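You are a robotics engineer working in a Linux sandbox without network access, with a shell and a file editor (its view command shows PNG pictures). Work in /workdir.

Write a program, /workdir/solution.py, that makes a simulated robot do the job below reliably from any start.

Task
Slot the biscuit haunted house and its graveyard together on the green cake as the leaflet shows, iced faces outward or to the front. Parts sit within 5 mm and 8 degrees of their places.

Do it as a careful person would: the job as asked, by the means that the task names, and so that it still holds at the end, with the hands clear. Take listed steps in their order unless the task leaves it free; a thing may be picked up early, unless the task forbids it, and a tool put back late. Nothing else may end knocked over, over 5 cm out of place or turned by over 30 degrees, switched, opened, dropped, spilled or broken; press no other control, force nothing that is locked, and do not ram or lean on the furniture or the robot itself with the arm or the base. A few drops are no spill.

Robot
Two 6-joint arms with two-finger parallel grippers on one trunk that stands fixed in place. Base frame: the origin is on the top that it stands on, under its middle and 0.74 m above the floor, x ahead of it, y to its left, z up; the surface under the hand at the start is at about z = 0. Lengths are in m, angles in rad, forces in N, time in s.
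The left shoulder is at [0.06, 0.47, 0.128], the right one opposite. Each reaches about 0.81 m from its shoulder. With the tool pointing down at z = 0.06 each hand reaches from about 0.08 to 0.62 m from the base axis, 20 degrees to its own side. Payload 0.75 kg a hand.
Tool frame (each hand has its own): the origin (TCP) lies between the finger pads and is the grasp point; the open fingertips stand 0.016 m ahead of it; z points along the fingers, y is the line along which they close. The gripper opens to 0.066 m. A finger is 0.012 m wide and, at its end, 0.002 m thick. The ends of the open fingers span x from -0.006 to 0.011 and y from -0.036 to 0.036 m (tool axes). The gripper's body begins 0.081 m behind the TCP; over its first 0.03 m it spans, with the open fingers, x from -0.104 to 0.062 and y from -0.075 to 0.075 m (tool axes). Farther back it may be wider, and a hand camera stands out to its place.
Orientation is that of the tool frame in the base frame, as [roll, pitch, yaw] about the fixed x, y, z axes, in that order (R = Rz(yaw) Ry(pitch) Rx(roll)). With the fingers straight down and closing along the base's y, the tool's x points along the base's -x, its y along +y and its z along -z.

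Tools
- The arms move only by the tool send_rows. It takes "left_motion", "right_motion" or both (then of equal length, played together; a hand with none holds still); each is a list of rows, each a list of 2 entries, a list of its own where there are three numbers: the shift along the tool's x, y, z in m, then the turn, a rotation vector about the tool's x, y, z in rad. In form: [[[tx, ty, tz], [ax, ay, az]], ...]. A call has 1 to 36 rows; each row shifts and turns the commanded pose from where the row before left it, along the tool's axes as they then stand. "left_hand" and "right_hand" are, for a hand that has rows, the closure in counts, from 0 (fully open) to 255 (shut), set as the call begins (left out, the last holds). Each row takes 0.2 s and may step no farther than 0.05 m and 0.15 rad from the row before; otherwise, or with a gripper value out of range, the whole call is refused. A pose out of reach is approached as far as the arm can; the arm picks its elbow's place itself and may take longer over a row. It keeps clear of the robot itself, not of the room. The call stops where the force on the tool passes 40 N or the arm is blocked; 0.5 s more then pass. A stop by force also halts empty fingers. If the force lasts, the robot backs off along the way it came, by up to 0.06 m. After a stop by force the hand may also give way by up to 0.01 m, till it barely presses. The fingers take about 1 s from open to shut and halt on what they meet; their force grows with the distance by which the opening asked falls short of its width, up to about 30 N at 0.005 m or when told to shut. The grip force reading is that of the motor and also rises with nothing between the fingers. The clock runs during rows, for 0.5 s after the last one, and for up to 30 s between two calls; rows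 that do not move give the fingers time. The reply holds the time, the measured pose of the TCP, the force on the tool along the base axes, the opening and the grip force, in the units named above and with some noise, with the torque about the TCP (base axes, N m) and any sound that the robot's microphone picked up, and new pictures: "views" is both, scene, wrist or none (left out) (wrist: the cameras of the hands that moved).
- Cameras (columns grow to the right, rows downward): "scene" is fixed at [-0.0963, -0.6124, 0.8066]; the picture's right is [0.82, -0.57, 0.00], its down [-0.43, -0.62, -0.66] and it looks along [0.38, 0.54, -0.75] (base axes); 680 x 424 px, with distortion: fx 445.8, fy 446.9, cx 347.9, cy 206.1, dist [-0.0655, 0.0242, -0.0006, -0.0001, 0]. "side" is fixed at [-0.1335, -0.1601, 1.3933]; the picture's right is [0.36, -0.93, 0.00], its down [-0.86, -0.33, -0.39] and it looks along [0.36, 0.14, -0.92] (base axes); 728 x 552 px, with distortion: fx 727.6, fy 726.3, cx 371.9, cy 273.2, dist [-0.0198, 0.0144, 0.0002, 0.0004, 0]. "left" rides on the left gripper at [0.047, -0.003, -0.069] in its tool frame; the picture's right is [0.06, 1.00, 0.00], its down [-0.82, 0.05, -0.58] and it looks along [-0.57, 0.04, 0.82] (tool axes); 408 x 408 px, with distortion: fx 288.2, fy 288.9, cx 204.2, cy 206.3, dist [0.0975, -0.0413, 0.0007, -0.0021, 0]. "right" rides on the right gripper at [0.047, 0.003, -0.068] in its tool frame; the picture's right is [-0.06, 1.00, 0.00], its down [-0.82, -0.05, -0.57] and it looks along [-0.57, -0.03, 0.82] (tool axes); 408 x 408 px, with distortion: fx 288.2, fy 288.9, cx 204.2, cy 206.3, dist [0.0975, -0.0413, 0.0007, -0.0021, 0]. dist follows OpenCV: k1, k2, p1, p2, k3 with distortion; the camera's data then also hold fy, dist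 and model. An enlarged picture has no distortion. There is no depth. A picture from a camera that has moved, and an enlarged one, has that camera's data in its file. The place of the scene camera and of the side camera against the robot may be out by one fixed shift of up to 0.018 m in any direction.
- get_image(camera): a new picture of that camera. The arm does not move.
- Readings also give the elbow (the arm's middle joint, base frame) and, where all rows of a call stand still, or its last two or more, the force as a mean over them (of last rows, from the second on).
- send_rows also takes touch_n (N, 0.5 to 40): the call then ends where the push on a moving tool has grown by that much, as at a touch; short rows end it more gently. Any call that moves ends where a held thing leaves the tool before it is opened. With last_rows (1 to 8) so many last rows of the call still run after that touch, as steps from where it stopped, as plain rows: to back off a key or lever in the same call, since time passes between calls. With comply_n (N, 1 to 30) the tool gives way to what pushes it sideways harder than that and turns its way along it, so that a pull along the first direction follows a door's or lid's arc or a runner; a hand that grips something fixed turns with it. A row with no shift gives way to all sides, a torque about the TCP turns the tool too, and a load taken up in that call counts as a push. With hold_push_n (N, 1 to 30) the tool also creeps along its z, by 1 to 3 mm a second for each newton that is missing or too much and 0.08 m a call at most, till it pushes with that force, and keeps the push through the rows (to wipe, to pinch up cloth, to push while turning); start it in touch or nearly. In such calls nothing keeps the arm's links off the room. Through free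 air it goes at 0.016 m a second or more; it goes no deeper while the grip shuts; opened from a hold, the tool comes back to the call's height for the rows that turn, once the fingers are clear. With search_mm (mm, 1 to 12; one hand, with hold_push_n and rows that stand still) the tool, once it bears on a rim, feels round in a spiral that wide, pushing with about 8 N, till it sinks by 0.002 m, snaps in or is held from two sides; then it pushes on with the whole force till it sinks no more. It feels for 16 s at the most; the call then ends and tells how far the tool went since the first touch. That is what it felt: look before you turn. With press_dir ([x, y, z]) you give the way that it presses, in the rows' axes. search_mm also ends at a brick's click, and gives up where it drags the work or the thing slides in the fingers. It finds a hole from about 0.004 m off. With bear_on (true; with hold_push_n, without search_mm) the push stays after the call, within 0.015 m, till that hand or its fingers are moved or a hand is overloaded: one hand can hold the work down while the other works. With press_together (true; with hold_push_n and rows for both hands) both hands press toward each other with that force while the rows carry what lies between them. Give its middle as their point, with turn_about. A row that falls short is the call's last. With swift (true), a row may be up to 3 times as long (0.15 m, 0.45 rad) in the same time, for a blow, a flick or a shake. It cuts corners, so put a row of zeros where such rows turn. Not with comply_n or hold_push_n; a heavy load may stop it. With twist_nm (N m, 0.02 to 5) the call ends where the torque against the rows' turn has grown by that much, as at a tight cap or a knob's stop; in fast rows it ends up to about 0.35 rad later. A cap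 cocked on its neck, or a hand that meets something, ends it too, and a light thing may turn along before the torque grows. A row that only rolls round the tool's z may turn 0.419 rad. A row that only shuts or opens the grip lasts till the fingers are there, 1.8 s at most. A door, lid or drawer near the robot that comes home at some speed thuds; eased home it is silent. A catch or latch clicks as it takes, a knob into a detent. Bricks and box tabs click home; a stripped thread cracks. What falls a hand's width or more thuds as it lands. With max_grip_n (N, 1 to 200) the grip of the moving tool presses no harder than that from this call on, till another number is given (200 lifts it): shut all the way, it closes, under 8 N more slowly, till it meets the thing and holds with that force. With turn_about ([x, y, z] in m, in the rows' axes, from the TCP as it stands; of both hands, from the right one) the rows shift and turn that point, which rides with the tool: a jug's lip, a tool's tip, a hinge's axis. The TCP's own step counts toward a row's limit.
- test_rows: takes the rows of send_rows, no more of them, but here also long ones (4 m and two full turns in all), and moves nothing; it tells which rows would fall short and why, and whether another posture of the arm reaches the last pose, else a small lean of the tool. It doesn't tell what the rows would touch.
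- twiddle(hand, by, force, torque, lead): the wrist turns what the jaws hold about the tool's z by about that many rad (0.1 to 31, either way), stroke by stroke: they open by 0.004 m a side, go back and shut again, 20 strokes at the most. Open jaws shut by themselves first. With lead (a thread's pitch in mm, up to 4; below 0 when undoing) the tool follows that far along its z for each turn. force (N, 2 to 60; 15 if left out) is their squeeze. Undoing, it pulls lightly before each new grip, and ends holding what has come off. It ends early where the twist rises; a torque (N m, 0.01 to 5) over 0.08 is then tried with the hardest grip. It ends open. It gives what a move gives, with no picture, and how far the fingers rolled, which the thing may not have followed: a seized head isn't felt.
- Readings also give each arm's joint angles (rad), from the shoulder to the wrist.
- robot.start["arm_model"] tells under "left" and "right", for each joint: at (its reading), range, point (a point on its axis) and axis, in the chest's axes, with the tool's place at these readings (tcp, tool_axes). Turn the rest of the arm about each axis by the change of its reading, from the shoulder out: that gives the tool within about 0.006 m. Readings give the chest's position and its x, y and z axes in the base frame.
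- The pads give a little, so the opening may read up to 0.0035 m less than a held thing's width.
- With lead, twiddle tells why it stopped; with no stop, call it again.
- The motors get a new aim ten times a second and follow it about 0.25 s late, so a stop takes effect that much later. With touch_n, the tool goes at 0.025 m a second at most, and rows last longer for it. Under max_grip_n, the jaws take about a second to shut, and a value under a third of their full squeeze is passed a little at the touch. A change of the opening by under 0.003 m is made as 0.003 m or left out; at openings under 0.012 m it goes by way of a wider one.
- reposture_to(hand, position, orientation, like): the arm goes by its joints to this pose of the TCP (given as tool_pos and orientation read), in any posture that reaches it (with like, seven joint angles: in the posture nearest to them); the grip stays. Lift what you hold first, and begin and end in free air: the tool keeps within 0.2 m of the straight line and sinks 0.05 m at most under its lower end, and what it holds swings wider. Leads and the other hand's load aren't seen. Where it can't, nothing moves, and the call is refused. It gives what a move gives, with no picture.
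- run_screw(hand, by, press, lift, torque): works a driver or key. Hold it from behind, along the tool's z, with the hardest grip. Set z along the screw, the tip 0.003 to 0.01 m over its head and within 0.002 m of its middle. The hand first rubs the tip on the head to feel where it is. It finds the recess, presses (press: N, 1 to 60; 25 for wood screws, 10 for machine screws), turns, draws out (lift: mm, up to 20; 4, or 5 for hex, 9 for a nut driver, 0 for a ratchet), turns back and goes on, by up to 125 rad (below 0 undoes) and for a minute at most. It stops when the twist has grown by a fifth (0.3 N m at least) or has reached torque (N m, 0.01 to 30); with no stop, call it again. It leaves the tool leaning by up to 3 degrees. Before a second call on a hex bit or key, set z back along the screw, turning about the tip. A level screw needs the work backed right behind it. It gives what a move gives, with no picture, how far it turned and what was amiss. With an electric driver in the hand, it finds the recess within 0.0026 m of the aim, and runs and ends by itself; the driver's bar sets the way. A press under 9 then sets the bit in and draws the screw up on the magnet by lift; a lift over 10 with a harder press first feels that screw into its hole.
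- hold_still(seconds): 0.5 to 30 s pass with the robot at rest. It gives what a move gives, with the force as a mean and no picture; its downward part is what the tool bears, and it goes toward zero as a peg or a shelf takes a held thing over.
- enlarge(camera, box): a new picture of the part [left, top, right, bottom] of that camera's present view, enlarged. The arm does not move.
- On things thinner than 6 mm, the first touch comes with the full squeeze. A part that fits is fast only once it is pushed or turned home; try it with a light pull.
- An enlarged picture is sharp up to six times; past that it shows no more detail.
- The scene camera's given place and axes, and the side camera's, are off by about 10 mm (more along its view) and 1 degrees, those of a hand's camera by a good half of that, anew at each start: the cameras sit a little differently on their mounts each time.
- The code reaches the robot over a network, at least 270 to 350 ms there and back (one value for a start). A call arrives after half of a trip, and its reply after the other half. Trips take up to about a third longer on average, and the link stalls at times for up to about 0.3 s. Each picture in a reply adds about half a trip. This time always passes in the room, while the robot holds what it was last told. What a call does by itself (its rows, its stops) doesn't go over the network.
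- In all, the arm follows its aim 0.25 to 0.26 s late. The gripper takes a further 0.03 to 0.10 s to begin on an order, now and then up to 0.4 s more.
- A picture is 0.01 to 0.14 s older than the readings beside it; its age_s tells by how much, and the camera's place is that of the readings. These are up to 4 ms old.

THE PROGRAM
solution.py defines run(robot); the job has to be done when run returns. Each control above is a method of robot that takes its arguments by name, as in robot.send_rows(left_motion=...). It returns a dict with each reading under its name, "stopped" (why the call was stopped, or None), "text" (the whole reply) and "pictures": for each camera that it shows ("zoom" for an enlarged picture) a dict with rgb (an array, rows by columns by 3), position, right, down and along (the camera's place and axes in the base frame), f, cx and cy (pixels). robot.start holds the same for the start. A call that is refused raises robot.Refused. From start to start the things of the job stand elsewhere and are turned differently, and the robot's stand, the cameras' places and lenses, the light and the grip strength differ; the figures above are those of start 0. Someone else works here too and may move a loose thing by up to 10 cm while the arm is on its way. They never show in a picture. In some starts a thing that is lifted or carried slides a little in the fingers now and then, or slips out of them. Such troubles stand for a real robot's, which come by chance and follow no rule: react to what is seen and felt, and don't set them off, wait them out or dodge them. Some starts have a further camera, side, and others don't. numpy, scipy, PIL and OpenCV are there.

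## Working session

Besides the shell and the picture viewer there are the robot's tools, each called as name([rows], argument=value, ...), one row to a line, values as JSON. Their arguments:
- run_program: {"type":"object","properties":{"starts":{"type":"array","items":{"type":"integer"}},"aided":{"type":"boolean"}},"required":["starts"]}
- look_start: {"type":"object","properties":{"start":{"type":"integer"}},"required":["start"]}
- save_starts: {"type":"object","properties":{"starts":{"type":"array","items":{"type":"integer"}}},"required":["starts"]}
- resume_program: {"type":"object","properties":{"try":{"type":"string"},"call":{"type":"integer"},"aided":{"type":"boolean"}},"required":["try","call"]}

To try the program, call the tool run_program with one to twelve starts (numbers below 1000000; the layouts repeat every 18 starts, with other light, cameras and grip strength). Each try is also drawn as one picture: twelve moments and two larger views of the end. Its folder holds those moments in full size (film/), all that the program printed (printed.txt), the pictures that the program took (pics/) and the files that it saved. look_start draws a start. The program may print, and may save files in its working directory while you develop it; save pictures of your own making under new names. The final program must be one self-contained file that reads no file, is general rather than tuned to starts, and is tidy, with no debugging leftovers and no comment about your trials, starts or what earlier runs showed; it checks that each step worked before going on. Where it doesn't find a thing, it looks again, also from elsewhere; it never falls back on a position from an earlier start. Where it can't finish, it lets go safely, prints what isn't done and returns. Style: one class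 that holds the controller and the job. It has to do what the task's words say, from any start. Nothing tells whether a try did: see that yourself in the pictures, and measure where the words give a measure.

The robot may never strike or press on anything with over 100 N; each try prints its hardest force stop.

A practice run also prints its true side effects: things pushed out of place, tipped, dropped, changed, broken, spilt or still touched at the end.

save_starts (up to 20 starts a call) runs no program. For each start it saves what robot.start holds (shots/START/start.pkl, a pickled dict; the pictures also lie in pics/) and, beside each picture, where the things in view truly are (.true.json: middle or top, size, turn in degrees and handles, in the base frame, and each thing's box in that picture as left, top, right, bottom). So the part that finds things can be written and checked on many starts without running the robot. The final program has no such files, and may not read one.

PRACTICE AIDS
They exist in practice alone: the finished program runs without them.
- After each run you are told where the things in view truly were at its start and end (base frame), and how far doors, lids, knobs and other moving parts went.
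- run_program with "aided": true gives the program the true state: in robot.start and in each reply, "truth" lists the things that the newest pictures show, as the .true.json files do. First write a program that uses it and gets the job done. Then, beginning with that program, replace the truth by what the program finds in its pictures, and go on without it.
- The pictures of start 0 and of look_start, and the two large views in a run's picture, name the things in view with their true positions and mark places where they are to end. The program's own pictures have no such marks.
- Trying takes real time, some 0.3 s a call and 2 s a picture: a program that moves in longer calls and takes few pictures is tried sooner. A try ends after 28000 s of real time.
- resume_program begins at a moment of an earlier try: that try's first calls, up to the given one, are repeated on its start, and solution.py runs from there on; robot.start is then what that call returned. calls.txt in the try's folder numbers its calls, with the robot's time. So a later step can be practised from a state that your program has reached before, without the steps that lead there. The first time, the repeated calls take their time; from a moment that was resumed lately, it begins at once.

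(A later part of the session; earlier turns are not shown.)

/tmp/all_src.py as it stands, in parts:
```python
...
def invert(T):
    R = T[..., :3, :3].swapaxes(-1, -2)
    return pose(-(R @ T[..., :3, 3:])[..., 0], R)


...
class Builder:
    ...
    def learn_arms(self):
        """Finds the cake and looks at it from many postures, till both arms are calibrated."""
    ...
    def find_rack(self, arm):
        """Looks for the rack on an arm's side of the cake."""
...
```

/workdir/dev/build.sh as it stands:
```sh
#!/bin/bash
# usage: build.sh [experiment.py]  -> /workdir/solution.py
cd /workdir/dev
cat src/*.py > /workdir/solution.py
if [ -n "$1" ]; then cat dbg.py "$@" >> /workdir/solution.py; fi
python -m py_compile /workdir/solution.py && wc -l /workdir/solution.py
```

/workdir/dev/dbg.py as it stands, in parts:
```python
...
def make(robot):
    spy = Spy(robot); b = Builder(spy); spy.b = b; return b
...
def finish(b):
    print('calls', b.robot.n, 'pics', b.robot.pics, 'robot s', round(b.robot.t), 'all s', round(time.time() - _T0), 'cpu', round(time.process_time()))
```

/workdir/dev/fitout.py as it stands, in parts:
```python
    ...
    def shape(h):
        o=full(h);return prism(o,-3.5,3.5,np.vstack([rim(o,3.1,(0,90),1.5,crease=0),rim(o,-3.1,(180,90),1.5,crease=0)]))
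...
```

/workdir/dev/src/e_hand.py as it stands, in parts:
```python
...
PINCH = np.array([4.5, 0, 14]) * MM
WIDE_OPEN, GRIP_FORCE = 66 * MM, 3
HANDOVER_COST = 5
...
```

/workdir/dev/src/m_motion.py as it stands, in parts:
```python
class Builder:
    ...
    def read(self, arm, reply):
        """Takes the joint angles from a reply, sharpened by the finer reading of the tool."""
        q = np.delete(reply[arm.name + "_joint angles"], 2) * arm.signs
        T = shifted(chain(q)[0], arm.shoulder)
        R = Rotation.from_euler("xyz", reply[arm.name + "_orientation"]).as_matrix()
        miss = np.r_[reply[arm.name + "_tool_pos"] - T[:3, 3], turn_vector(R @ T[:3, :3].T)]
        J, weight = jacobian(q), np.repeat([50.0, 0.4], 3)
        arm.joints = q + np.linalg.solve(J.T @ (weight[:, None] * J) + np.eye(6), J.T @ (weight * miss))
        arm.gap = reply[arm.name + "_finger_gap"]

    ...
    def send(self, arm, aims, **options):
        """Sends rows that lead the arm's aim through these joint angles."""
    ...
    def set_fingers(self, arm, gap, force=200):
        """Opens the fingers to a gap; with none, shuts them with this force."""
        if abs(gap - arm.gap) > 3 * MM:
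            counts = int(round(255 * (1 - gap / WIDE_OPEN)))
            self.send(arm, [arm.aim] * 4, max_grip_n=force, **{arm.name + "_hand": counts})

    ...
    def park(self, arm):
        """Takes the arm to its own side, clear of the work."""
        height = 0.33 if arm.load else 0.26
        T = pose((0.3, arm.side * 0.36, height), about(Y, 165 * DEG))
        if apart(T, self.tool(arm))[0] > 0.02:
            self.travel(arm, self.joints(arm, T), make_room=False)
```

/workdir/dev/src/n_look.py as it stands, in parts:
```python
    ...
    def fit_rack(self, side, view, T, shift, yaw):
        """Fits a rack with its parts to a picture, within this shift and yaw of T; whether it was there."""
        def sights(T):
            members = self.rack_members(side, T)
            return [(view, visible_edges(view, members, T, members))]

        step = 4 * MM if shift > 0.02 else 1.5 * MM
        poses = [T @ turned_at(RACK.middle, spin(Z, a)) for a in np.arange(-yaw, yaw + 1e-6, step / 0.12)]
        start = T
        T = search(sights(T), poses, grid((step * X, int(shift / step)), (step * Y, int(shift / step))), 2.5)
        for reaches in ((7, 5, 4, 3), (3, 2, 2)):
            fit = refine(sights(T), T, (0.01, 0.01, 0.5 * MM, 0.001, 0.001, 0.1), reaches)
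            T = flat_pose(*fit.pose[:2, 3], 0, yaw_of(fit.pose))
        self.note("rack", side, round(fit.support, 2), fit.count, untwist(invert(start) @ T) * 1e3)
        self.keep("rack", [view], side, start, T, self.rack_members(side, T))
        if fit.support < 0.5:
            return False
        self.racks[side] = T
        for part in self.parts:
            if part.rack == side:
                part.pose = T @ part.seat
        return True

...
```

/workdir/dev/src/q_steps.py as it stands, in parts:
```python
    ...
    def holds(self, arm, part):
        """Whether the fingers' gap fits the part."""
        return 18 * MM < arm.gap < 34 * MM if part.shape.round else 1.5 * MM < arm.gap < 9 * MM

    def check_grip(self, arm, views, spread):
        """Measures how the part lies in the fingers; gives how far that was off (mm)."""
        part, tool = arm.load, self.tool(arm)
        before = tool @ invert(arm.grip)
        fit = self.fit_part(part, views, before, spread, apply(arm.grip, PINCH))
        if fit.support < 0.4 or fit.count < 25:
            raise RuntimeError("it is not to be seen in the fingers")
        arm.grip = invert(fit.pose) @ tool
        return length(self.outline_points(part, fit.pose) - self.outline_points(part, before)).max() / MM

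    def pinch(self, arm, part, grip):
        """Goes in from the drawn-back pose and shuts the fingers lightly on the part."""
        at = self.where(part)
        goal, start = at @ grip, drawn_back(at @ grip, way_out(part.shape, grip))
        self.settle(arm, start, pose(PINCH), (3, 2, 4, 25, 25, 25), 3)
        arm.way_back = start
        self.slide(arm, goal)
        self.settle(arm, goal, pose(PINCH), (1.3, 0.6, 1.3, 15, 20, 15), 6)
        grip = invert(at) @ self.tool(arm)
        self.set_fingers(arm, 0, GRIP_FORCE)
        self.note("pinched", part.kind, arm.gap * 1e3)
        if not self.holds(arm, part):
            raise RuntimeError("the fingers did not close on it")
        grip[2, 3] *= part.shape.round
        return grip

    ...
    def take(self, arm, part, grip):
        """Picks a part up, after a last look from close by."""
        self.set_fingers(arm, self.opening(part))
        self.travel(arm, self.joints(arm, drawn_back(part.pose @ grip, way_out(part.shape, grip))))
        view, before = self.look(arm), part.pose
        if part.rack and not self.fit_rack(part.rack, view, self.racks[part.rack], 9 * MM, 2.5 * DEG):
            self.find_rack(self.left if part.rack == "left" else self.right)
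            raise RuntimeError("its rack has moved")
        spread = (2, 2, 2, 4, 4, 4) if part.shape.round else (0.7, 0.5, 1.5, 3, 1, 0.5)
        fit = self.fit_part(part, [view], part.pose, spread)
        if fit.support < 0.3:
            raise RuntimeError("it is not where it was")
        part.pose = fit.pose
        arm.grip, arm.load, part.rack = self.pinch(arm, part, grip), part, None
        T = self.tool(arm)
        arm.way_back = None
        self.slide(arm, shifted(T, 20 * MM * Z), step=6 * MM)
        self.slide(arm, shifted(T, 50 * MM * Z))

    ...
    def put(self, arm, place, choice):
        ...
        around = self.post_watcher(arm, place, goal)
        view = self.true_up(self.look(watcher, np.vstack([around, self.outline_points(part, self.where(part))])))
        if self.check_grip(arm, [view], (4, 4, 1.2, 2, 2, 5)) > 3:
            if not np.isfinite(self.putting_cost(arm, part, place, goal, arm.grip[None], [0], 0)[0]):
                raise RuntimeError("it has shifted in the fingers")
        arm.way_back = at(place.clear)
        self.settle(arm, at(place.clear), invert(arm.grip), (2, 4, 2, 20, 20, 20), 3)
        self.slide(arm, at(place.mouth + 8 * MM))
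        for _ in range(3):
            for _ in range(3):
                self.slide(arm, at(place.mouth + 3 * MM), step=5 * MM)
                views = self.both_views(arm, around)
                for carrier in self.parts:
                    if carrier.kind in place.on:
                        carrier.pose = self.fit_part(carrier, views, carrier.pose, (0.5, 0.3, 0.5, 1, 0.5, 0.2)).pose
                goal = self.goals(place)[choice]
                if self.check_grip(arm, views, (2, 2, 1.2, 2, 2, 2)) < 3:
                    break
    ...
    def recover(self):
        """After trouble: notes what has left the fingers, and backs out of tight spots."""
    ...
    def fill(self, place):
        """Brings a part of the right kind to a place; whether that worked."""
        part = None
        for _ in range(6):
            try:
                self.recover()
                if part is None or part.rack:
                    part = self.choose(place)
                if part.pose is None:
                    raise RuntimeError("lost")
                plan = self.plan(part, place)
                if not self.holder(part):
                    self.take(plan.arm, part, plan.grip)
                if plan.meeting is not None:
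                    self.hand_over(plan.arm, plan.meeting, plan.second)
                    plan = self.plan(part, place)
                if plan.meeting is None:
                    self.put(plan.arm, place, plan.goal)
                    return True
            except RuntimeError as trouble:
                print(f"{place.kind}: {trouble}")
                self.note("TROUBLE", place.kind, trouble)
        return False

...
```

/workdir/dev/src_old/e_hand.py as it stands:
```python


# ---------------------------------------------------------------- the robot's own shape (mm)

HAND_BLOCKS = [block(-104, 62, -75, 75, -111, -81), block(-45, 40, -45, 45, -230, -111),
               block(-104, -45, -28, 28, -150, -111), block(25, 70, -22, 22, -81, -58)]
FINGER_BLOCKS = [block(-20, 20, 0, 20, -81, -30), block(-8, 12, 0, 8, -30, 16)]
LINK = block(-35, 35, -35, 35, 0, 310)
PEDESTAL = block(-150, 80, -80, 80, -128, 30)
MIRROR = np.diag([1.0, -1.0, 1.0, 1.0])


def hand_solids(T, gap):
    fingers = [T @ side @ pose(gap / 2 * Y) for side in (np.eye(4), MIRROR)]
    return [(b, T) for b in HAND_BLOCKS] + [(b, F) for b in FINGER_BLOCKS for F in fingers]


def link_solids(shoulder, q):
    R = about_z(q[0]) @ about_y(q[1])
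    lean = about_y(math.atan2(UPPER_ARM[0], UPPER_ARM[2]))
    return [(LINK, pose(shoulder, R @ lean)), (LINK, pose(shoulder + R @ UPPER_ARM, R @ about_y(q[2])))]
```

```bash
cd /workdir
cd dev; python - <<'E'
import re
def sub(f,a,b):
    s=open('src/'+f).read(); assert s.count(a)==1,(f,a,s.count(a)); open('src/'+f,'w').write(s.replace(a,b))
sub('e_hand.py','WIDE_OPEN, GRIP_FORCE = 66 * MM, 3','WIDE_OPEN, GRIP_LIMIT, FIRM_GRIP = 66 * MM, 4, 1.8')
sub('m_motion.py','''        arm.gap = reply[arm.name + "_finger_gap"]''','''        arm.gap, arm.squeeze = reply[arm.name + "_finger_gap"], reply[arm.name + "_grasp_force"]''')
sub('m_motion.py','''        """Opens the fingers to a gap; with none, shuts them with this force."""
        if abs(gap - arm.gap) > 3 * MM:
            counts = int(round(255 * (1 - gap / WIDE_OPEN)))
            self.send(arm, [arm.aim] * 4,''','''        if abs(gap - arm.gap) > 3 * MM:
            counts = int(round(255 * (1 - gap / WIDE_OPEN)))
            self.send(arm, [arm.aim],''')
sub('q_steps.py','''        """Whether the fingers' gap fits the part."""
        return 18 * MM < arm.gap < 34 * MM if part.shape.round else 1.5 * MM < arm.gap < 9 * MM
''','''        return arm.squeeze > 0.4

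    def close_on(self, arm, part):
        """Closes the fingers on a part. Shutting them would flatten it, so they are asked for its
        own thickness; they land within a millimetre of that, and try again till they press."""
        asked = part.shape.box[1, 2] * 2
        for _ in range(24):
            self.set_fingers(arm, asked, GRIP_LIMIT)
            self.note("closed", part.kind, asked * 1e3, arm.gap * 1e3, arm.squeeze)
            if arm.squeeze >= FIRM_GRIP:
                return
            if arm.gap < asked - 0.2 * MM:
                asked -= 0.25 * MM
            self.set_fingers(arm, asked + self.random.uniform(6, 8) * MM)
        raise RuntimeError("the fingers did not close on it")
''')
sub('q_steps.py','''        self.set_fingers(arm, 0, GRIP_FORCE)
        self.note("pinched", part.kind, arm.gap * 1e3)
        if not self.holds(arm, part):
            raise RuntimeError("the fingers did not close on it")
''','''        self.close_on(arm, part)
''')
sub('q_steps.py','''        arm.grip = invert(fit.pose) @ tool
''','''        arm.grip = invert(fit.pose) @ tool
        self.note("squeeze", arm.gap * 1e3, arm.squeeze)
''')
sub('q_steps.py','if fit.support < 0.3:','if fit.support < 0.5:')
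E
cat > x5.py <<'E'
def run(robot):
    b = make(robot)
    try:
        b.learn_arms()
        for arm in b.arms: b.find_rack(arm)
        for place in LEAFLET:
            if place.kind != 'pumpkin':
                b.note('=====', place.kind); b.fill(place)
        b.recover()
        for arm in b.arms: b.park(arm)
    except Exception: traceback.print_exc(file=_LOG); print(traceback.format_exc()[-600:])
    finish(b)
E
sed -i 's/for _ in range(6):\n            try/XX/' src/q_steps.py; python - <<'E'
s=open('/workdir/dev/src/q_steps.py').read()
s=s.replace("        for _ in range(6):\n            try:","        for _ in range(3):\n            try:")
open('/workdir/dev/src/q_steps.py','w').write(s)
E
./build.sh x5.py
```

```text
1563 /workdir/solution.py
```

run_program(starts=[13,0])

```text
start 13: the program ran to its end; ended at 1005 s after 503 calls; force stops 0; side effects: none; picture: runs/027_start13/film.png
truly, at the start (base frame, m): gingerbread house front middle [0.435, 0.523, 0.078], turned -83.0 degrees; gingerbread side wall middle [0.278, 0.566, 0.047], turned -83.0 degrees; gingerbread side wall middle [0.294, 0.443, 0.047], turned -83.0 degrees; split tree biscuit middle [0.353, 0.573, 0.057], turned -83.0 degrees; pointed tree biscuit middle [0.368, 0.454, 0.055], turned -83.0 degrees; ghost biscuit middle [0.228, 0.405, 0.041], turned -83.0 degrees; gravestone biscuit middle [0.205, 0.591, 0.035], turned -83.0 degrees; gravestone biscuit middle [0.212, 0.53, 0.035], turned -83.0 degrees; gravestone biscuit middle [0.22, 0.468, 0.035], turned -83.0 degrees; plain gingerbread gable middle [0.45, -0.17, 0.078], turned -90.0 degrees; bat biscuit middle [0.285, -0.17, 0.041], turned -90.0 degrees; roof biscuit middle [0.34, -0.17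, 0.053], turned -90.0 degrees; roof biscuit middle [0.395, -0.17, 0.053], turned -90.0 degrees; sugar pumpkin middle [0.332, -0.349, 0.023], turned -36.0 degrees; fence biscuit middle [0.23, -0.085, 0.032], turned -90.0 degrees; fence biscuit middle [0.23, -0.178, 0.032], turned -90.0 degrees
truly, at the end (base frame, m): gingerbread house front middle [0.435, 0.523, 0.078], turned -83.0 degrees; gingerbread side wall middle [0.38, 0.242, 0.047], turned -180.0 degrees; gingerbread side wall middle [0.38, 0.146, 0.047], turned 0.0 degrees; split tree biscuit middle [0.353, 0.573, 0.057], turned -83.0 degrees; pointed tree biscuit middle [0.368, 0.454, 0.055], turned -83.0 degrees; ghost biscuit middle [0.228, 0.405, 0.041], turned -83.0 degrees; gravestone biscuit middle [0.205, 0.591, 0.035], turned -83.0 degrees; gravestone biscuit middle [0.212, 0.53, 0.035], turned -83.0 degrees; gravestone biscuit middle [0.22, 0.468, 0.035], turned -83.0 degrees; plain gingerbread gable middle [0.449, -0.17, 0.078], turned -92.0 degrees; bat biscuit middle [0.285, -0.17, 0.041], turned -90.0 degrees; roof biscuit middle [0.34, -0.17, 0.053], turned -90.0 degrees; roof biscuit middle [0.395, -0.17, 0.053], turned -90.0 degrees; sugar pumpkin middle [0.332, -0.349, 0.023], turned -36.0 degrees; fence biscuit middle [0.23, -0.085, 0.032], turned -90.0 degrees; fence biscuit middle [0.23, -0.178, 0.032], turned -90.0 degrees
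plain gable: the fingers did not close on it
plain gable: the fingers did not close on it
plain gable: the fingers did not close on it
house front: it is not to be seen in the fingers
house front: lost
house front: lost
side wall: it does not go in
side wall: the fingers did not close on it
side wall: the fingers did not close on it
tion.py", line 1559, in run
    b.note('=====', place.kind); b.fill(place)
                                 ~~~~~~^^^^^^^
  File "solution.py", line 1487, in fill
    plan = self.plan(part, place)
  File "solution.py", line 1292, in plan
    best, goals = Record(cost=np.inf), self.goals(place)
                                       ~~~~~~~~~~^^^^^^^
  File "solution.py", line 1223, in goals
    meant = np.array([apply(self.cake @ part.place.poses[0], seat) for part in carriers])
                                        ^^^^^^^^^^^^^^^^
AttributeError: 'NoneType' object has no attribute 'poses'

calls 503 pics 54 robot s 636 all s 656 cpu 21

start 0: the program ran to its end; ended at 4 s after 1 calls; force stops 0; side effects: none; picture: runs/027_start0/film.png
truly, at the start (base frame, m): gingerbread house front middle [0.432, 0.345, 0.078], turned -91.0 degrees; gingerbread side wall middle [0.283, 0.41, 0.047], turned -91.0 degrees; gingerbread side wall middle [0.281, 0.286, 0.047], turned -91.0 degrees; split tree biscuit middle [0.358, 0.406, 0.057], turned -91.0 degrees; pointed tree biscuit middle [0.356, 0.286, 0.055], turned -91.0 degrees; ghost biscuit middle [0.211, 0.257, 0.041], turned -91.0 degrees; gravestone biscuit middle [0.214, 0.445, 0.035], turned -91.0 degrees; gravestone biscuit middle [0.213, 0.383, 0.035], turned -91.0 degrees; gravestone biscuit middle [0.212, 0.321, 0.035], turned -91.0 degrees;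 plain gingerbread gable middle [0.45, -0.32, 0.078], turned -90.0 degrees; bat biscuit middle [0.285, -0.32, 0.041], turned -90.0 degrees; roof biscuit middle [0.34, -0.32, 0.053], turned -90.0 degrees; roof biscuit middle [0.395, -0.32, 0.053], turned -90.0 degrees; sugar pumpkin middle [0.304, -0.503, 0.023], turned -19.0 degrees; fence biscuit middle [0.23, -0.235, 0.032], turned -90.0 degrees; fence biscuit middle [0.23, -0.328, 0.032], turned -90.0 degrees
truly, at the end (base frame, m): gingerbread house front middle [0.432, 0.345, 0.078], turned -91.0 degrees; gingerbread side wall middle [0.283, 0.41, 0.047], turned -91.0 degrees; gingerbread side wall middle [0.281, 0.286, 0.047], turned -91.0 degrees; split tree biscuit middle [0.358, 0.406, 0.057], turned -91.0 degrees; pointed tree biscuit middle [0.356, 0.286, 0.055], turned -91.0 degrees; ghost biscuit middle [0.211, 0.257, 0.041], turned -91.0 degrees; gravestone biscuit middle [0.214, 0.445, 0.035], turned -91.0 degrees; gravestone biscuit middle [0.213, 0.383, 0.035], turned -91.0 degrees; gravestone biscuit middle [0.212, 0.321, 0.035], turned -91.0 degrees; plain gingerbread gable middle [0.45, -0.32, 0.078], turned -90.0 degrees; bat biscuit middle [0.285, -0.32, 0.041], turned -90.0 degrees; roof biscuit middle [0.34, -0.32, 0.053], turned -90.0 degrees; roof biscuit middle [0.395, -0.32, 0.053], turned -90.0 degrees; sugar pumpkin middle [0.304, -0.503, 0.023], turned -19.0 degrees; fence biscuit middle [0.23, -0.235, 0.032], turned -90.0 degrees; fence biscuit middle [0.23, -0.328, 0.032], turned -90.0 degrees
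Traceback (most recent call last):
  File "solution.py", line 1555, in run
    b.learn_arms()
    ~~~~~~~~~~~~^^
  File "solution.py", line 1153, in learn_arms
    self.park(arm)
    ~~~~~~~~~^^^^^
  File "solution.py", line 969, in park
    self.travel(arm, self.joints(arm, T), make_room=False)
    ~~~~~~~~~~~^^^^^^^^^^^^^^^^^^^^^^^^^^^^^^^^^^^^^^^^^^^
  File "solution.py", line 956, in travel
    raise RuntimeError(f"the {arm.name} arm has no free way")
RuntimeError: the right arm has no free way

calls 1 pics 0 robot s 2 all s 2 cpu 1
```

```bash
cd /workdir; awk '/=====/{f=1} f' runs/027_start13/log.txt | awk '/closed/{printf "%s/%s/%s ", $(NF-2),$(NF-1),$NF; c=1; next} {if(c){print ""; c=0}; print}' | sed 's/np.float64//g; s/np.int64//g' | cut -c1-330 | head -120
```

```text
52 ===== plain gable
52 direct plain gable 0.966 [('left', (139)), ('right', (946))]
52 plan plain gable left 0.966  [-10.14 119.01   0.  ] [ 0.96 -0.28  0.  ]
53 travel left 2 [-0.74  0.81  1.07 -1.58  0.76  1.67] [ 450.21 -105.    145.52]
56 rack right 0.82 192 [-1.64  1.42  0.    0.    0.    1.79]
56 fit plain gable [(0.91)] 75 [-0.66  0.28  1.7  -0.52 -1.01  0.47]
56 settled left 0 [ -0.05   0.47  -3.42  15.62 -11.23  -1.21]
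58 settled left 1 [ 0.6  -0.56  0.34 -0.    6.49 -3.79]
7.0/7.8/0.0 7.0/7.4/0.1 7.0/6.7/0.1 6.75/7.4/0.1 6.75/6.7/0.0 6.75/7.4/0.1 6.75/5.9/0.1 6.5/6.7/0.0 6.5/5.9/0.1 6.25/6.3/0.0 6.25/5.6/0.0 6.0/5.9/0.1 6.0/5.2/0.0 5.75/5.2/0.5 5.5/6.3/0.0 5.5/5.2/0.1 5.25/4.8/1.6 5.0/5.6/0.0 5.0/4.4/0.8 4.75/5.2/0.0 4.75/5.6/0.0 4.75/4.8/0.1 4.75/5.6/0.0 4.75/5.2/0.1 
106 TROUBLE plain gable the fingers did not close on it
108 direct plain gable 0.916 [('left', (174)), ('right', (915))]
108 plan plain gable left 0.916  [ -5.22 116.15   0.  ] [ 0.96 -0.27  0.  ]
108 travel left 2 [-0.73  0.81  1.09 -1.61  0.78  1.7 ] [ 449.17 -101.19  143.59]
110 rack right 0.7 187 [ -2.45 -16.71   0.     0.     0.   -23.04]
110 fit plain gable [(0.71)] 78 [ 0.17 -0.08  0.43 -0.3   0.16 -0.17]
112 settled left 2 [-0.38  0.95  1.37 12.24 10.99 -3.52]
113 settled left 0 [-0.78 -0.5  -0.38  1.32  0.3   2.73]
7.0/8.1/0.0 7.0/6.3/0.0 6.75/5.9/0.2 6.5/7.8/0.0 6.5/6.3/0.0 6.5/7.4/0.0 6.5/7.4/0.1 6.5/5.6/0.0 6.25/5.9/0.0 6.0/5.9/0.2 6.0/7.4/0.1 6.0/5.6/0.0 5.75/5.9/0.1 5.75/4.8/0.0 5.5/6.3/0.0 5.5/5.6/0.1 5.5/5.6/0.1 5.5/5.2/0.0 5.25/5.6/0.1 5.25/5.9/0.0 5.25/4.8/0.0 5.0/5.9/0.0 5.0/5.2/0.1 5.0/5.2/0.1 
161 TROUBLE plain gable the fingers did not close on it
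163 direct plain gable 1.659 [('left', (93)), ('right', (991))]
163 plan plain gable left 1.659  [-16.89 118.4    0.  ] [ 0.97 -0.24  0.  ]
163 travel left 2 [-0.75  0.86  1.01 -1.62  0.77  1.69] [ 447.65 -118.78  141.46]
165 rack right 0.74 188 [ -1.13  -8.98   0.     0.     0.   -20.89]
165 fit plain gable [(0.74)] 74 [ 0.29 -0.12  0.62 -0.5   0.15 -0.25]
167 settled left 2 [-2.21  0.09  1.07 14.13  9.38  0.69]
169 settled left 1 [-0.5  -0.17 -0.15 -3.15  1.87  1.93]
7.0/8.5/0.0 7.0/5.9/0.1 6.75/6.7/0.1 6.75/5.6/0.1 6.5/5.9/0.0 6.25/6.3/0.1 6.25/4.8/0.0 6.0/5.6/0.1 5.75/5.9/0.0 5.75/5.6/0.0 5.75/7.4/0.1 5.75/5.9/0.1 5.75/5.9/0.1 5.75/6.7/0.1 5.75/7.0/0.1 5.75/5.2/0.1 5.5/5.9/0.0 5.5/5.6/0.1 5.5/6.3/0.0 5.5/5.9/0.0 5.5/5.6/0.2 5.5/6.3/0.1 5.5/6.3/0.2 5.5/5.6/0.1 
217 TROUBLE plain gable the fingers did not close on it
217 ===== house front
219 direct house front 0.298 [('left', (1699))]
219 plan house front left 0.298  [ -0.34 122.99   0.  ] [-0.05 -1.    0.  ]
219 travel left 3 [ 0.14  0.07  1.63 -0.05  1.44  1.49] [435.18 517.12 185.95]
221 rack left 0.9 262 [ 0.03 -0.13  0.    0.    0.   -0.22]
221 fit house front [(0.96)] 77 [-0.33  0.2   0.31 -0.05 -0.01  0.33]
221 settled left 0 [ 0.43  1.09 -3.84  0.38 12.08  5.27]
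224 settled left 2 [-0.04 -0.3  -1.28  3.9   2.92 -4.07]
7.0/7.0/0.0 7.0/7.8/0.1 7.0/7.0/0.1 7.0/7.4/0.0 7.0/7.8/0.1 7.0/7.4/0.0 7.0/7.8/0.1 7.0/7.8/0.1 7.0/7.8/0.0 7.0/7.4/0.1 7.0/7.8/0.1 7.0/7.8/0.0 7.0/7.8/0.1 7.0/7.8/0.1 7.0/5.9/2.3 
255 travel left 2 [-0.79  0.12  1.56 -0.06  1.49  0.7 ] [329.83 190.17 186.32]
256 vantage right 120 [7.88] [0.21] [20.98] [6.47]
256 travel right 3 [ 1.55  0.82  0.83 -0.92  1.13  2.43] [211.81 168.87 157.8 ]
259 true up right 0.92 136 [ 0.76  0.13 -0.11  2.69  3.47  2.62]
259 fit house front [(0.26), (0.36)] 179 [-1.22  7.73 -0.33  2.56  1.18 -1.68]
259 TROUBLE house front it is not to be seen in the fingers
259 TROUBLE house front lost
259 TROUBLE house front lost
259 ===== side wall
259 direct side wall 0.164 [('left', (1237))]
259 plan side wall left 0.164  [ 1.73 75.04  0.  ] [-0.04 -1.    0.  ]
260 travel left 2 [ 0.44 -0.34  2.27 -0.06  1.2  -1.36] [277.64 568.09 127.17]
263 rack left 0.78 255 [0.44 0.25 0.   0.   0.   1.39]
263 fit side wall [(0.76)] 72 [ 0.    0.31  0.05 -0.09 -0.05 -0.04]
263 settled left 0 [-0.19  0.61 -0.94 -5.23 -9.74 -0.05]
266 settled left 2 [-0.01  0.49  0.2   0.8  -0.36  1.34]
7.0/6.7/0.5 6.75/6.3/1.2 6.5/5.6/2.5 
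273 travel left 3 [-0.59  0.09  1.51 -0.07  1.51 -1.06] [381.86 243.82 210.25]
274 vantage right 120 [6.14] [0.27] [22.27] [92.13]
274 travel right 3 [ 0.71  0.81  0.91  1.25  1.24 -0.06] [395.96  70.   164.54]
277 true up right 0.92 125 [-0.38  0.69 -0.34 -3.23  0.28 -0.23]
277 fit side wall [(0.95), (0.95)] 135 [-0.81 -1.45 -0.2   0.18  1.07 -0.44]
277 squeeze 5.6 2.5
278 settled left 1 [ 1.4   1.4   0.4   1.51 -0.66  5.39]
281 true up right 0.93 90 [-0.3   1.08 -0.66 -2.85 -0.14  0.56]
282 true up left 0.96 28 [ 0.2  -0.84 -0.4  -0.15  0.27 -0.54]
282 fit side wall [(0.77), (0.74)] 191 [-0.05 -0.49  0.59 -0.69 -0.67  0.08]
282 squeeze 5.6 2.8
284 settled left 2 [ 0.02 -0.06  0.14  5.04 -3.52 -5.12]
285 entered [-1.78 10.6  -1.78  7.44  1.17 -1.2 ]
286 true up right 0.8 78 [-0.28  1.11 -2.02 -0.83  0.43  1.54]
287 true up left 0.96 28 [ 0.34 -0.91 -1.83 -0.37  0.18 -0.57]
287 fit side wall [(0.7), (0.72)] 194 [0.52 4.93 0.42 0.39 0.62 0.21]
287 squeeze 5.6 2.4
287 found [-1.04 15.57 -1.62 13.86 12.41  1.8 ]
289 true up right 0.86 77 [-0.39  0.87 -0.31  0.7  -0.1   1.7 ]
290 true up left 0.91 29 [ 0.27 -0.54 -0.57 -0.91  0.05 -0.72]
290 fit side wall [(0.69), (0.7)] 172 [-0.19 -1.58 -0.14 -0.39 -0.3  -0.38]
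290 squeeze 5.6 2.1
294 settled left 4 [-0.07  0.22 -0.01  3.04 -0.36  0.27]
295 entered [-2.16 13.36 -1.08  8.87 -1.85 -6.44]
296 true up right 0.82 76 [ 0.14  1.05 -1.86 -0.82  0.55  1.25]
297 true up left 0.99 27 [ 0.4  -0.96 -1.63 -0.34  0.24 -0.51]
297 fit side wall [(0.78), (0.76)] 174 [-0.07  0.46 -0.32  2.58 -0.16  0.27]
297 squeeze 5.6 2.6
297 found [-2.17 14.23 -4.55 53.43 -3.96 -3.29]
299 true up right 0.82 89 [ 0.08  1.45 -0.86 -0.32 -0.02  1.51]
300 true up left 0.9 33 [ 0.39 -1.12 -0.77  1.86  0.08  1.01]
300 fit side wall [(0.76), (0.76)] 188 [ 0.37  0.1   0.94 -1.93  0.37  0.27]
300 squeeze 5.6 2.4
302 true up right 0.81 76 [-0.    1.36 -0.67  0.32 -1.46  2.66]
303 true up left 0.99 28 [ 0.53 -0.89 -0.67 -0.27  0.09 -0.48]
303 fit side wall [(0.75), (0.75)] 194 [-0.12  0.22 -0.27  0.   -0.24 -0.06]
303 squeeze 5.6 3.1
305 settled left 2 [ 0.05  0.02  0.05  4.86  5.52 -3.61]
306 entered [-1.56 13.23 -1.05  5.52  4.13 -2.71]
307 true up right 0.83 73 [ 0.01  1.22 -0.72  0.41 -0.92  1.22]
308 true up left 0.99 24 [ 0.4  -0.9  -0.44 -0.28  0.28 -0.6 ]
308 fit side wall [(0.69), (0.69)] 171 [ 0.26  0.07  0.15 -1.46 -0.2   0.41]
308 squeeze 5.6 2.2
308 found [ -0.92  13.5    1.23 -20.13   1.66   3.2 ]
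308 TROUBLE side wall it does not go in
309 direct side wall 0.003 [('left', (1))]
309 plan side wall left 0.003  [ 1.8  73.03 -1.08] [-0.04 -1.   -0.02]
309 travel left 2 [-0.59  0.08  1.54 -0.08  1.48 -1.05] [382.03 243.04 208.06]
310 vantage right 120 [5.36] [0.22] [19.38] [92.65]
310 travel right 2 [ 0.93  0.66  1.07  0.72  0.73 -1.22] [375.32 115.07 151.06]
312 true up right 0.79 115 [-0.29  0.87  0.18 -1.67  0.39  0.42]
312 fit side wall [(0.93), (0.93)] 157 [-0.46  1.18 -1.45  0.9   0.51 -0.36]
312 squeeze 5.6 2.6
313 settled left 1 [-0.74 -0.28 -0.65 -2.02 -2.97  0.58]
316 true up right 0.82 82 [-0.27  1.15  0.09 -1.01  1.34  1.25]
317 true up left 0.99 28 [ 0.18 -0.65 -0.72 -0.12  0.22 -0.69]
317 fit side wall [(0.81), (0.72)] 187 [-0.11 -0.28  0.53  0.23 -0.56  0.25]
317 squeeze 5.6 2.3
321 settled left 4 [ 0.55 -0.56  0.07 -2.57  0.82  4.87]
322 entered [ 0.45 10.36 -0.88 -1.5  -2.33 -1.6 ]
323 true up right 0.81 65 [-0.49  1.18  0.06 -0.29 -0.03  1.93]
324 true up left 0.94 19 [ 0.06 -1.03 -0.58 -0.31  0.32 -0.77]
324 fit side wall [(0.63), (0.68)] 168 [ 0.05 -0.41  1.02 -0.52  0.24 -0.19]
324 squeeze 5.6 2.7
324 found [  0.27   9.69   0.93 -10.7    2.21  -5.76]
325 settled left 0 [ 0.23  0.28 -0.47  1.27 -7.63 -2.18]
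```

View /workdir/runs/027_start13/film.png

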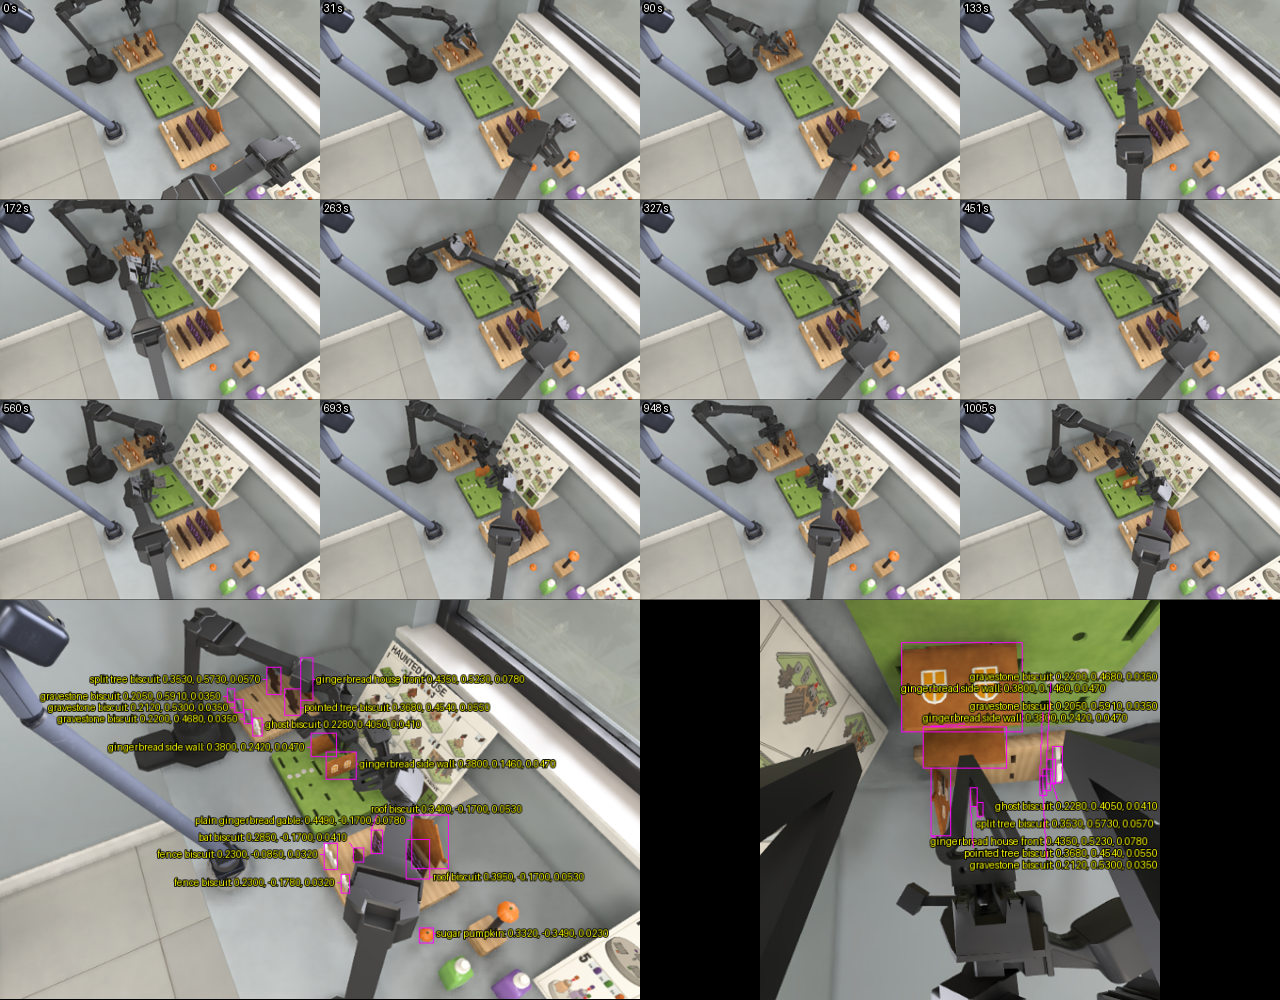

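```bash
cd /workdir; cat > dev/lg.sh <<'E'
#!/bin/bash
# lg.sh RUN from to : compact log
f=$(ls -d /workdir/runs/$1*)/log.txt
awk -v a=${2:-0} -v b=${3:-99999} '$1+0>=a && $1+0<=b || $1!~/^[0-9]+$/' $f | awk '/ closed /{printf "%s/%s/%s ", $(NF-2),$(NF-1),$NF; c=1; next} {if(c){print ""; c=0}; print}' | sed 's/np.float64//g; s/np.int64//g; s/  */ /g' | cut -c1-300
E
chmod +x dev/lg.sh; dev/lg.sh 027_start13 325 | grep -v "true up\|settled\|travel\|vantage" | head -50; ls runs/027_start13/pics | grep png | tr '\n' ' '
```

```text
329 fit side wall [(0.83), (0.9)] 212 [-0.67 -0.26 -2.41 2.3 0.01 0.06]
329 PLACED side wall 0.898 [-0.67 -0.26 -2.41 2.3 0.01 0.06]
329 ===== side wall
329 direct side wall 0.17 [('left', (2567))]
329 plan side wall left 0.17 [-1.5 75.27 0. ] [-0.17 -0.99 0. ]
331 rack left 0.83 262 [-0.1 -0.15 0. 0. 0. 0.79]
331 fit side wall [(0.77)] 71 [-0. 0.31 0.05 -0.06 0. -0.08]
7.0/7.4/0.1 7.0/8.9/0.1 7.0/7.8/0.0 7.0/6.3/0.4 6.75/7.0/0.0 6.75/6.7/0.0 6.75/7.0/0.0 6.75/7.8/0.1 6.75/7.0/0.0 6.75/6.3/0.0 6.5/6.7/0.0 6.5/6.7/0.1 6.5/7.0/0.1 6.5/7.8/0.1 6.5/7.0/0.0 6.5/7.0/0.0 6.5/7.0/0.1 6.5/8.1/0.1 6.5/8.1/0.0 6.5/7.0/0.0 6.5/8.1/0.0 6.5/7.8/0.1 6.5/6.7/0.0 6.5/5.6/0.4 
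380 TROUBLE side wall the fingers did not close on it
382 direct side wall 0.172 [('left', (2511))]
382 plan side wall left 0.172 [ 3.15 74.84 0. ] [ 0.08 -1. 0. ]
385 rack left 0.74 276 [-0.69 -0.03 0. 0. 0. -2.81]
385 fit side wall [(0.68)] 68 [-0. -0.11 -0.01 -0.08 0.72 0.01]
7.0/7.4/0.0 7.0/7.0/0.0 7.0/7.0/0.1 7.0/5.9/0.5 6.75/5.9/0.2 6.5/8.1/0.1 6.5/6.7/0.1 6.5/6.7/0.0 6.5/6.3/0.0 6.5/7.0/0.0 6.5/6.7/0.1 6.5/7.8/0.0 6.5/6.7/0.0 6.5/5.9/0.1 6.25/7.0/0.1 6.25/6.7/0.1 6.25/6.3/0.0 6.25/5.9/0.0 6.0/5.9/0.1 6.0/6.7/0.1 6.0/5.6/0.0 5.75/5.9/0.1 5.75/5.9/0.0 5.75/6.3/0.1 
436 TROUBLE side wall the fingers did not close on it
438 direct side wall 0.173 [('left', (2587))]
438 plan side wall left 0.173 [ 2.48 75.55 0. ] [ 0.06 -1. 0. ]
441 rack left 0.82 287 [ 0.32 -0.53 0. 0. 0. -0.37]
441 fit side wall [(0.74)] 72 [0. 0.21 0.09 0.11 0.13 0.04]
7.0/8.9/0.0 7.0/6.7/0.0 6.75/7.4/0.0 6.75/5.9/0.0 6.5/5.6/0.0 6.25/5.6/0.1 6.0/5.2/0.1 5.75/5.2/0.0 5.5/6.3/0.0 5.5/6.7/0.0 5.5/5.6/0.0 5.5/7.0/0.1 5.5/5.9/0.0 5.5/5.6/0.1 5.5/5.2/0.1 5.25/5.2/0.1 5.25/4.8/1.5 5.0/5.2/0.1 5.0/4.4/1.9 
487 fit side wall [(0.96), (0.96)] 158 [ 0.42 -1.83 -1.02 0.22 1.41 1.45]
487 squeeze 4.4 1.1
492 fit side wall [(0.76), (0.82)] 186 [ 0.39 -0.76 0.75 0.95 -1.9 0.04]
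492 squeeze 4.4 1.0
496 entered [ 1.13 10.03 0.6 -2.41 -0.07 3.48]
498 fit side wall [(0.75), (0.77)] 162 [ 0.08 -0.03 -0.76 1.07 0.75 -0.96]
498 squeeze 4.4 1.4
498 found [ -0.72 10.21 -2.02 15.72 12.74 -11.84]
503 fit side wall [(0.86), (0.86)] 210 [ 0.6 -0.05 -0.31 1.39 -0.16 0.27]
503 PLACED side wall 0.856 [ 0.6 -0.05 -0.31 1.39 -0.16 0.27]
503 ===== bat
Traceback (most recent call last):
 File "solution.py", line 1559, in run
 b.note('=====', place.kind); b.fill(place)
 ~~~~~~^^^^^^^
 File "solution.py", line 1487, in fill
 plan = self.plan(part, place)
 File "solution.py", line 1292, in plan
 best, goals = Record(cost=np.inf), self.goals(place)
 ~~~~~~~~~~^^^^^^^
 File "solution.py", line 1223, in goals
 meant = np.array([apply(self.cake @ part.place.poses[0], seat) for part in carriers])
 ^^^^^^^^^^^^^^^^
AttributeError: 'NoneType' object has no attribute 'poses'
000_left.png 000_right.png 000_scene.png 000_side.png 006_left.png 011_left.png 015_left.png 019_left.png 025_left.png 031_left.png 035_left.png 041_right.png 047_right.png 050_right.png 054_right.png 057_right.png 061_right.png 066_right.png 071_left.png 073_right.png 078_left.png 137_left.png 196_left.png 256_left.png 297_zoom.png 301_left.png 316_zoom.png 321_zoom.png 322_left.png 326_zoom.png 327_left.png 329_zoom.png 330_left.png 336_zoom.png 337_left.png 339_zoom.png 340_left.png 342_zoom.png 343_left.png 348_zoom.png 349_left.png 353_zoom.png 357_zoom.png 358_left.png 365_zoom.png 366_left.png 370_zoom.png 371_left.png 373_left.png 429_left.png 487_left.png 535_zoom.png 539_zoom.png 540_left.png 545_zoom.png 546_left.png 551_zoom.png 552_left.png 
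```

```bash
cd /workdir; cat > solution.py <<'E'
import numpy as np
Z=[[[0,0,0],[0,0,0]]]
def run(robot):
    def g(c,n=1,**k):
        r=robot.send_rows(left_motion=Z*n,left_hand=c,**k)
        return round(r['left_finger_gap']*1e3,1),r['left_grasp_force']
    def width():
        im=robot.enlarge(camera='left',box=[165,160,235,230])['pictures']['zoom']['rgb'].astype(float)
        l=im[72:80].mean(0); s=(l[:,0]-l[:,2])/(l.sum(1)+10); k=np.flatnonzero(s>0.12)
        return len(k),int(k.mean())
    print(width())
    for c,f,n in ((227,200,16),(228,200,12),(227,4,12)):
        for i in range(n):
            a=g(200-i%5,max_grip_n=200); b=g(c,max_grip_n=f)
            if b[0]<7.1 or b[0]>8.3:
                w=width(); g(196,max_grip_n=200); w2=width(); print(c,f,a[0],b,w,w2)
                if w2[0]<125: return
E
```

```text
(no output)
```

resume_program(try="027_start13", call=58)

```text
start 13: the program ran to its end; ended at 399 s after 156 calls; force stops 0; side effects: none; picture: runs/028_start13/film.png
truly, at the start (base frame, m): gingerbread house front middle [0.435, 0.523, 0.078], turned -83.0 degrees; gingerbread side wall middle [0.278, 0.566, 0.047], turned -83.0 degrees; gingerbread side wall middle [0.294, 0.443, 0.047], turned -83.0 degrees; split tree biscuit middle [0.353, 0.573, 0.057], turned -83.0 degrees; pointed tree biscuit middle [0.368, 0.454, 0.055], turned -83.0 degrees; ghost biscuit middle [0.228, 0.405, 0.041], turned -83.0 degrees; gravestone biscuit middle [0.205, 0.591, 0.035], turned -83.0 degrees; gravestone biscuit middle [0.212, 0.53, 0.035], turned -83.0 degrees; gravestone biscuit middle [0.22, 0.468, 0.035], turned -83.0 degrees; plain gingerbread gable middle [0.45, -0.17, 0.078], turned -90.0 degrees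; bat biscuit middle [0.285, -0.17, 0.041], turned -90.0 degrees; roof biscuit middle [0.34, -0.17, 0.053], turned -90.0 degrees; roof biscuit middle [0.395, -0.17, 0.053], turned -90.0 degrees; sugar pumpkin middle [0.332, -0.349, 0.023], turned -36.0 degrees; fence biscuit middle [0.23, -0.085, 0.032], turned -90.0 degrees; fence biscuit middle [0.23, -0.178, 0.032], turned -90.0 degrees
truly, at the end (base frame, m): gingerbread house front middle [0.435, 0.523, 0.078], turned -83.0 degrees; gingerbread side wall middle [0.278, 0.566, 0.047], turned -83.0 degrees; gingerbread side wall middle [0.294, 0.443, 0.047], turned -83.0 degrees; split tree biscuit middle [0.353, 0.573, 0.057], turned -83.0 degrees; pointed tree biscuit middle [0.368, 0.454, 0.055], turned -83.0 degrees; ghost biscuit middle [0.228, 0.405, 0.041], turned -83.0 degrees; gravestone biscuit middle [0.205, 0.591, 0.035], turned -83.0 degrees; gravestone biscuit middle [0.212, 0.53, 0.035], turned -83.0 degrees; gravestone biscuit middle [0.22, 0.468, 0.035], turned -83.0 degrees; plain gingerbread gable middle [0.45, -0.17, 0.078], turned -90.0 degrees; bat biscuit middle [0.285, -0.17, 0.041], turned -90.0 degrees; roof biscuit middle [0.34, -0.17, 0.053], turned -90.0 degrees; roof biscuit middle [0.395, -0.17, 0.053], turned -90.0 degrees; sugar pumpkin middle [0.332, -0.349, 0.023], turned -36.0 degrees; fence biscuit middle [0.23, -0.085, 0.032], turned -90.0 degrees; fence biscuit middle [0.23, -0.178, 0.032], turned -90.0 degrees
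(196, 234)
227 200 14.4 (7.0, 0.4) (191, 228) (196, 231)
227 200 15.2 (6.7, 1.4) (183, 228) (191, 229)
227 200 14.4 (7.0, 0.2) (188, 226) (191, 229)
227 200 15.2 (6.7, 0.8) (180, 226) (190, 227)
227 200 14.4 (6.7, 0.7) (183, 226) (189, 226)
227 200 15.2 (6.7, 0.5) (182, 227) (189, 225)
227 200 14.4 (7.0, 0.2) (188, 225) (189, 224)
228 200 15.2 (6.7, 1.3) (176, 226) (187, 222)
228 200 15.5 (7.0, 0.3) (187, 225) (193, 211)
228 200 15.2 (6.7, 0.7) (184, 230) (193, 215)
228 200 15.2 (6.7, 0.6) (186, 226) (191, 217)
228 200 14.4 (7.0, 0.1) (193, 227) (192, 218)
228 200 15.2 (6.7, 0.7) (181, 227) (191, 222)
228 200 15.2 (6.7, 0.8) (185, 228) (193, 222)
228 200 14.4 (7.0, 0.8) (190, 226) (191, 221)
227 4 15.2 (6.7, 1.5) (178, 226) (191, 221)
227 4 15.5 (7.0, 0.2) (189, 226) (191, 220)
227 4 15.2 (6.7, 1.5) (178, 227) (190, 218)
227 4 15.5 (7.0, 0.0) (190, 225) (189, 216)
227 4 15.2 (6.7, 1.1) (177, 227) (189, 216)
227 4 15.5 (7.0, 0.2) (188, 225) (188, 215)
227 4 15.2 (6.7, 1.4) (176, 225) (189, 215)
227 4 15.5 (7.0, 0.1) (189, 224) (188, 210)
227 4 15.2 (6.7, 0.9) (177, 224) (188, 211)
227 4 14.8 (6.3, 2.0) (178, 229) (194, 222)
```

```bash
cd /workdir; sed -n '250,257p' runs/027_start13/calls.txt; grep -n "closed house" runs/027_start13/log.txt | tail -2; cat > solution.py <<'E'
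import numpy as np
def run(robot):
    r=robot.start
    def p(r): print(r['left_finger_gap'],r['left_grasp_force'],r['left_tool_pos'],r['stopped'])
    p(r); p(robot.hold_still(seconds=2))
    robot.get_image(camera='left')
    for i in range(8):
        r=robot.send_rows(left_motion=[[[0,0,-0.002],[0,0,0]]]*2,views='wrist'); p(r)
        t=r['truth']; t=t['things'] if isinstance(t,dict) else t
        print([(x['centre'],x['tilt']) for x in t if 'front' in x['name']])
E
```

```text
250 536.6 s send_rows
251 538.4 s send_rows
252 539.8 s send_rows
253 541.0 s send_rows
254 543.6 s send_rows
255 546.1 s send_rows
256 551.8 s send_rows
257 560.5 s send_rows
159:251 closed house front 7.0 7.8 0.1
160:253 closed house front 7.0 5.9 2.3
```

resume_program(try="027_start13", call=253, aided=true)

```text
start 13: the program ran to its end; ended at 556 s after 10 calls; force stops 0; side effects: hh front is still touched; picture: runs/029_start13/film.png
truly, at the start (base frame, m): gingerbread house front middle [0.435, 0.523, 0.078], turned -83.0 degrees; gingerbread side wall middle [0.278, 0.566, 0.047], turned -83.0 degrees; gingerbread side wall middle [0.294, 0.443, 0.047], turned -83.0 degrees; split tree biscuit middle [0.353, 0.573, 0.057], turned -83.0 degrees; pointed tree biscuit middle [0.368, 0.454, 0.055], turned -83.0 degrees; ghost biscuit middle [0.228, 0.405, 0.041], turned -83.0 degrees; gravestone biscuit middle [0.205, 0.591, 0.035], turned -83.0 degrees; gravestone biscuit middle [0.212, 0.53, 0.035], turned -83.0 degrees; gravestone biscuit middle [0.22, 0.468, 0.035], turned -83.0 degrees; plain gingerbread gable middle [0.45, -0.17, 0.078], turned -90.0 degrees; bat biscuit middle [0.285, -0.17, 0.041], turned -90.0 degrees; roof biscuit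 middle [0.34, -0.17, 0.053], turned -90.0 degrees; roof biscuit middle [0.395, -0.17, 0.053], turned -90.0 degrees; sugar pumpkin middle [0.332, -0.349, 0.023], turned -36.0 degrees; fence biscuit middle [0.23, -0.085, 0.032], turned -90.0 degrees; fence biscuit middle [0.23, -0.178, 0.032], turned -90.0 degrees
truly, at the end (base frame, m): gingerbread house front middle [0.433, 0.522, 0.078], turned -83.0 degrees; gingerbread side wall middle [0.278, 0.566, 0.047], turned -83.0 degrees; gingerbread side wall middle [0.294, 0.443, 0.047], turned -83.0 degrees; split tree biscuit middle [0.353, 0.573, 0.057], turned -83.0 degrees; pointed tree biscuit middle [0.368, 0.454, 0.055], turned -83.0 degrees; ghost biscuit middle [0.228, 0.405, 0.041], turned -83.0 degrees; gravestone biscuit middle [0.205, 0.591, 0.035], turned -83.0 degrees; gravestone biscuit middle [0.212, 0.53, 0.035], turned -83.0 degrees; gravestone biscuit middle [0.22, 0.468, 0.035], turned -83.0 degrees; plain gingerbread gable middle [0.449, -0.17, 0.078], turned -92.0 degrees; bat biscuit middle [0.285, -0.17, 0.041], turned -90.0 degrees; roof biscuit middle [0.34, -0.17, 0.053], turned -90.0 degrees; roof biscuit middle [0.395, -0.17, 0.053], turned -90.0 degrees; sugar pumpkin middle [0.332, -0.349, 0.023], turned -36.0 degrees; fence biscuit middle [0.23, -0.085, 0.032], turned -90.0 degrees; fence biscuit middle [0.23, -0.178, 0.032], turned -90.0 degrees
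0.0059 1.9 [0.4337, 0.5172, 0.1422] None
0.0078 0.1 [0.434, 0.517, 0.1425] None
0.0078 0.0 [0.4326, 0.5169, 0.143] None
[([0.433, 0.522, 0.078], 1)]
0.0078 0.0 [0.4333, 0.5166, 0.1467] None
[([0.433, 0.522, 0.078], 1)]
0.0078 0.0 [0.4329, 0.5167, 0.149] None
[([0.433, 0.522, 0.078], 1)]
0.0078 0.1 [0.4336, 0.5171, 0.153] None
[([0.434, 0.522, 0.078], 1)]
0.0078 0.0 [0.4329, 0.5168, 0.1548] None
[([0.433, 0.522, 0.078], 1)]
0.0078 0.0 [0.4334, 0.5169, 0.1585] None
[([0.434, 0.522, 0.078], 1)]
0.0078 0.0 [0.4333, 0.5168, 0.1621] None
[([0.433, 0.522, 0.078], 1)]
0.0078 0.1 [0.4329, 0.517, 0.164] None
[([0.433, 0.522, 0.078], 1)]
```

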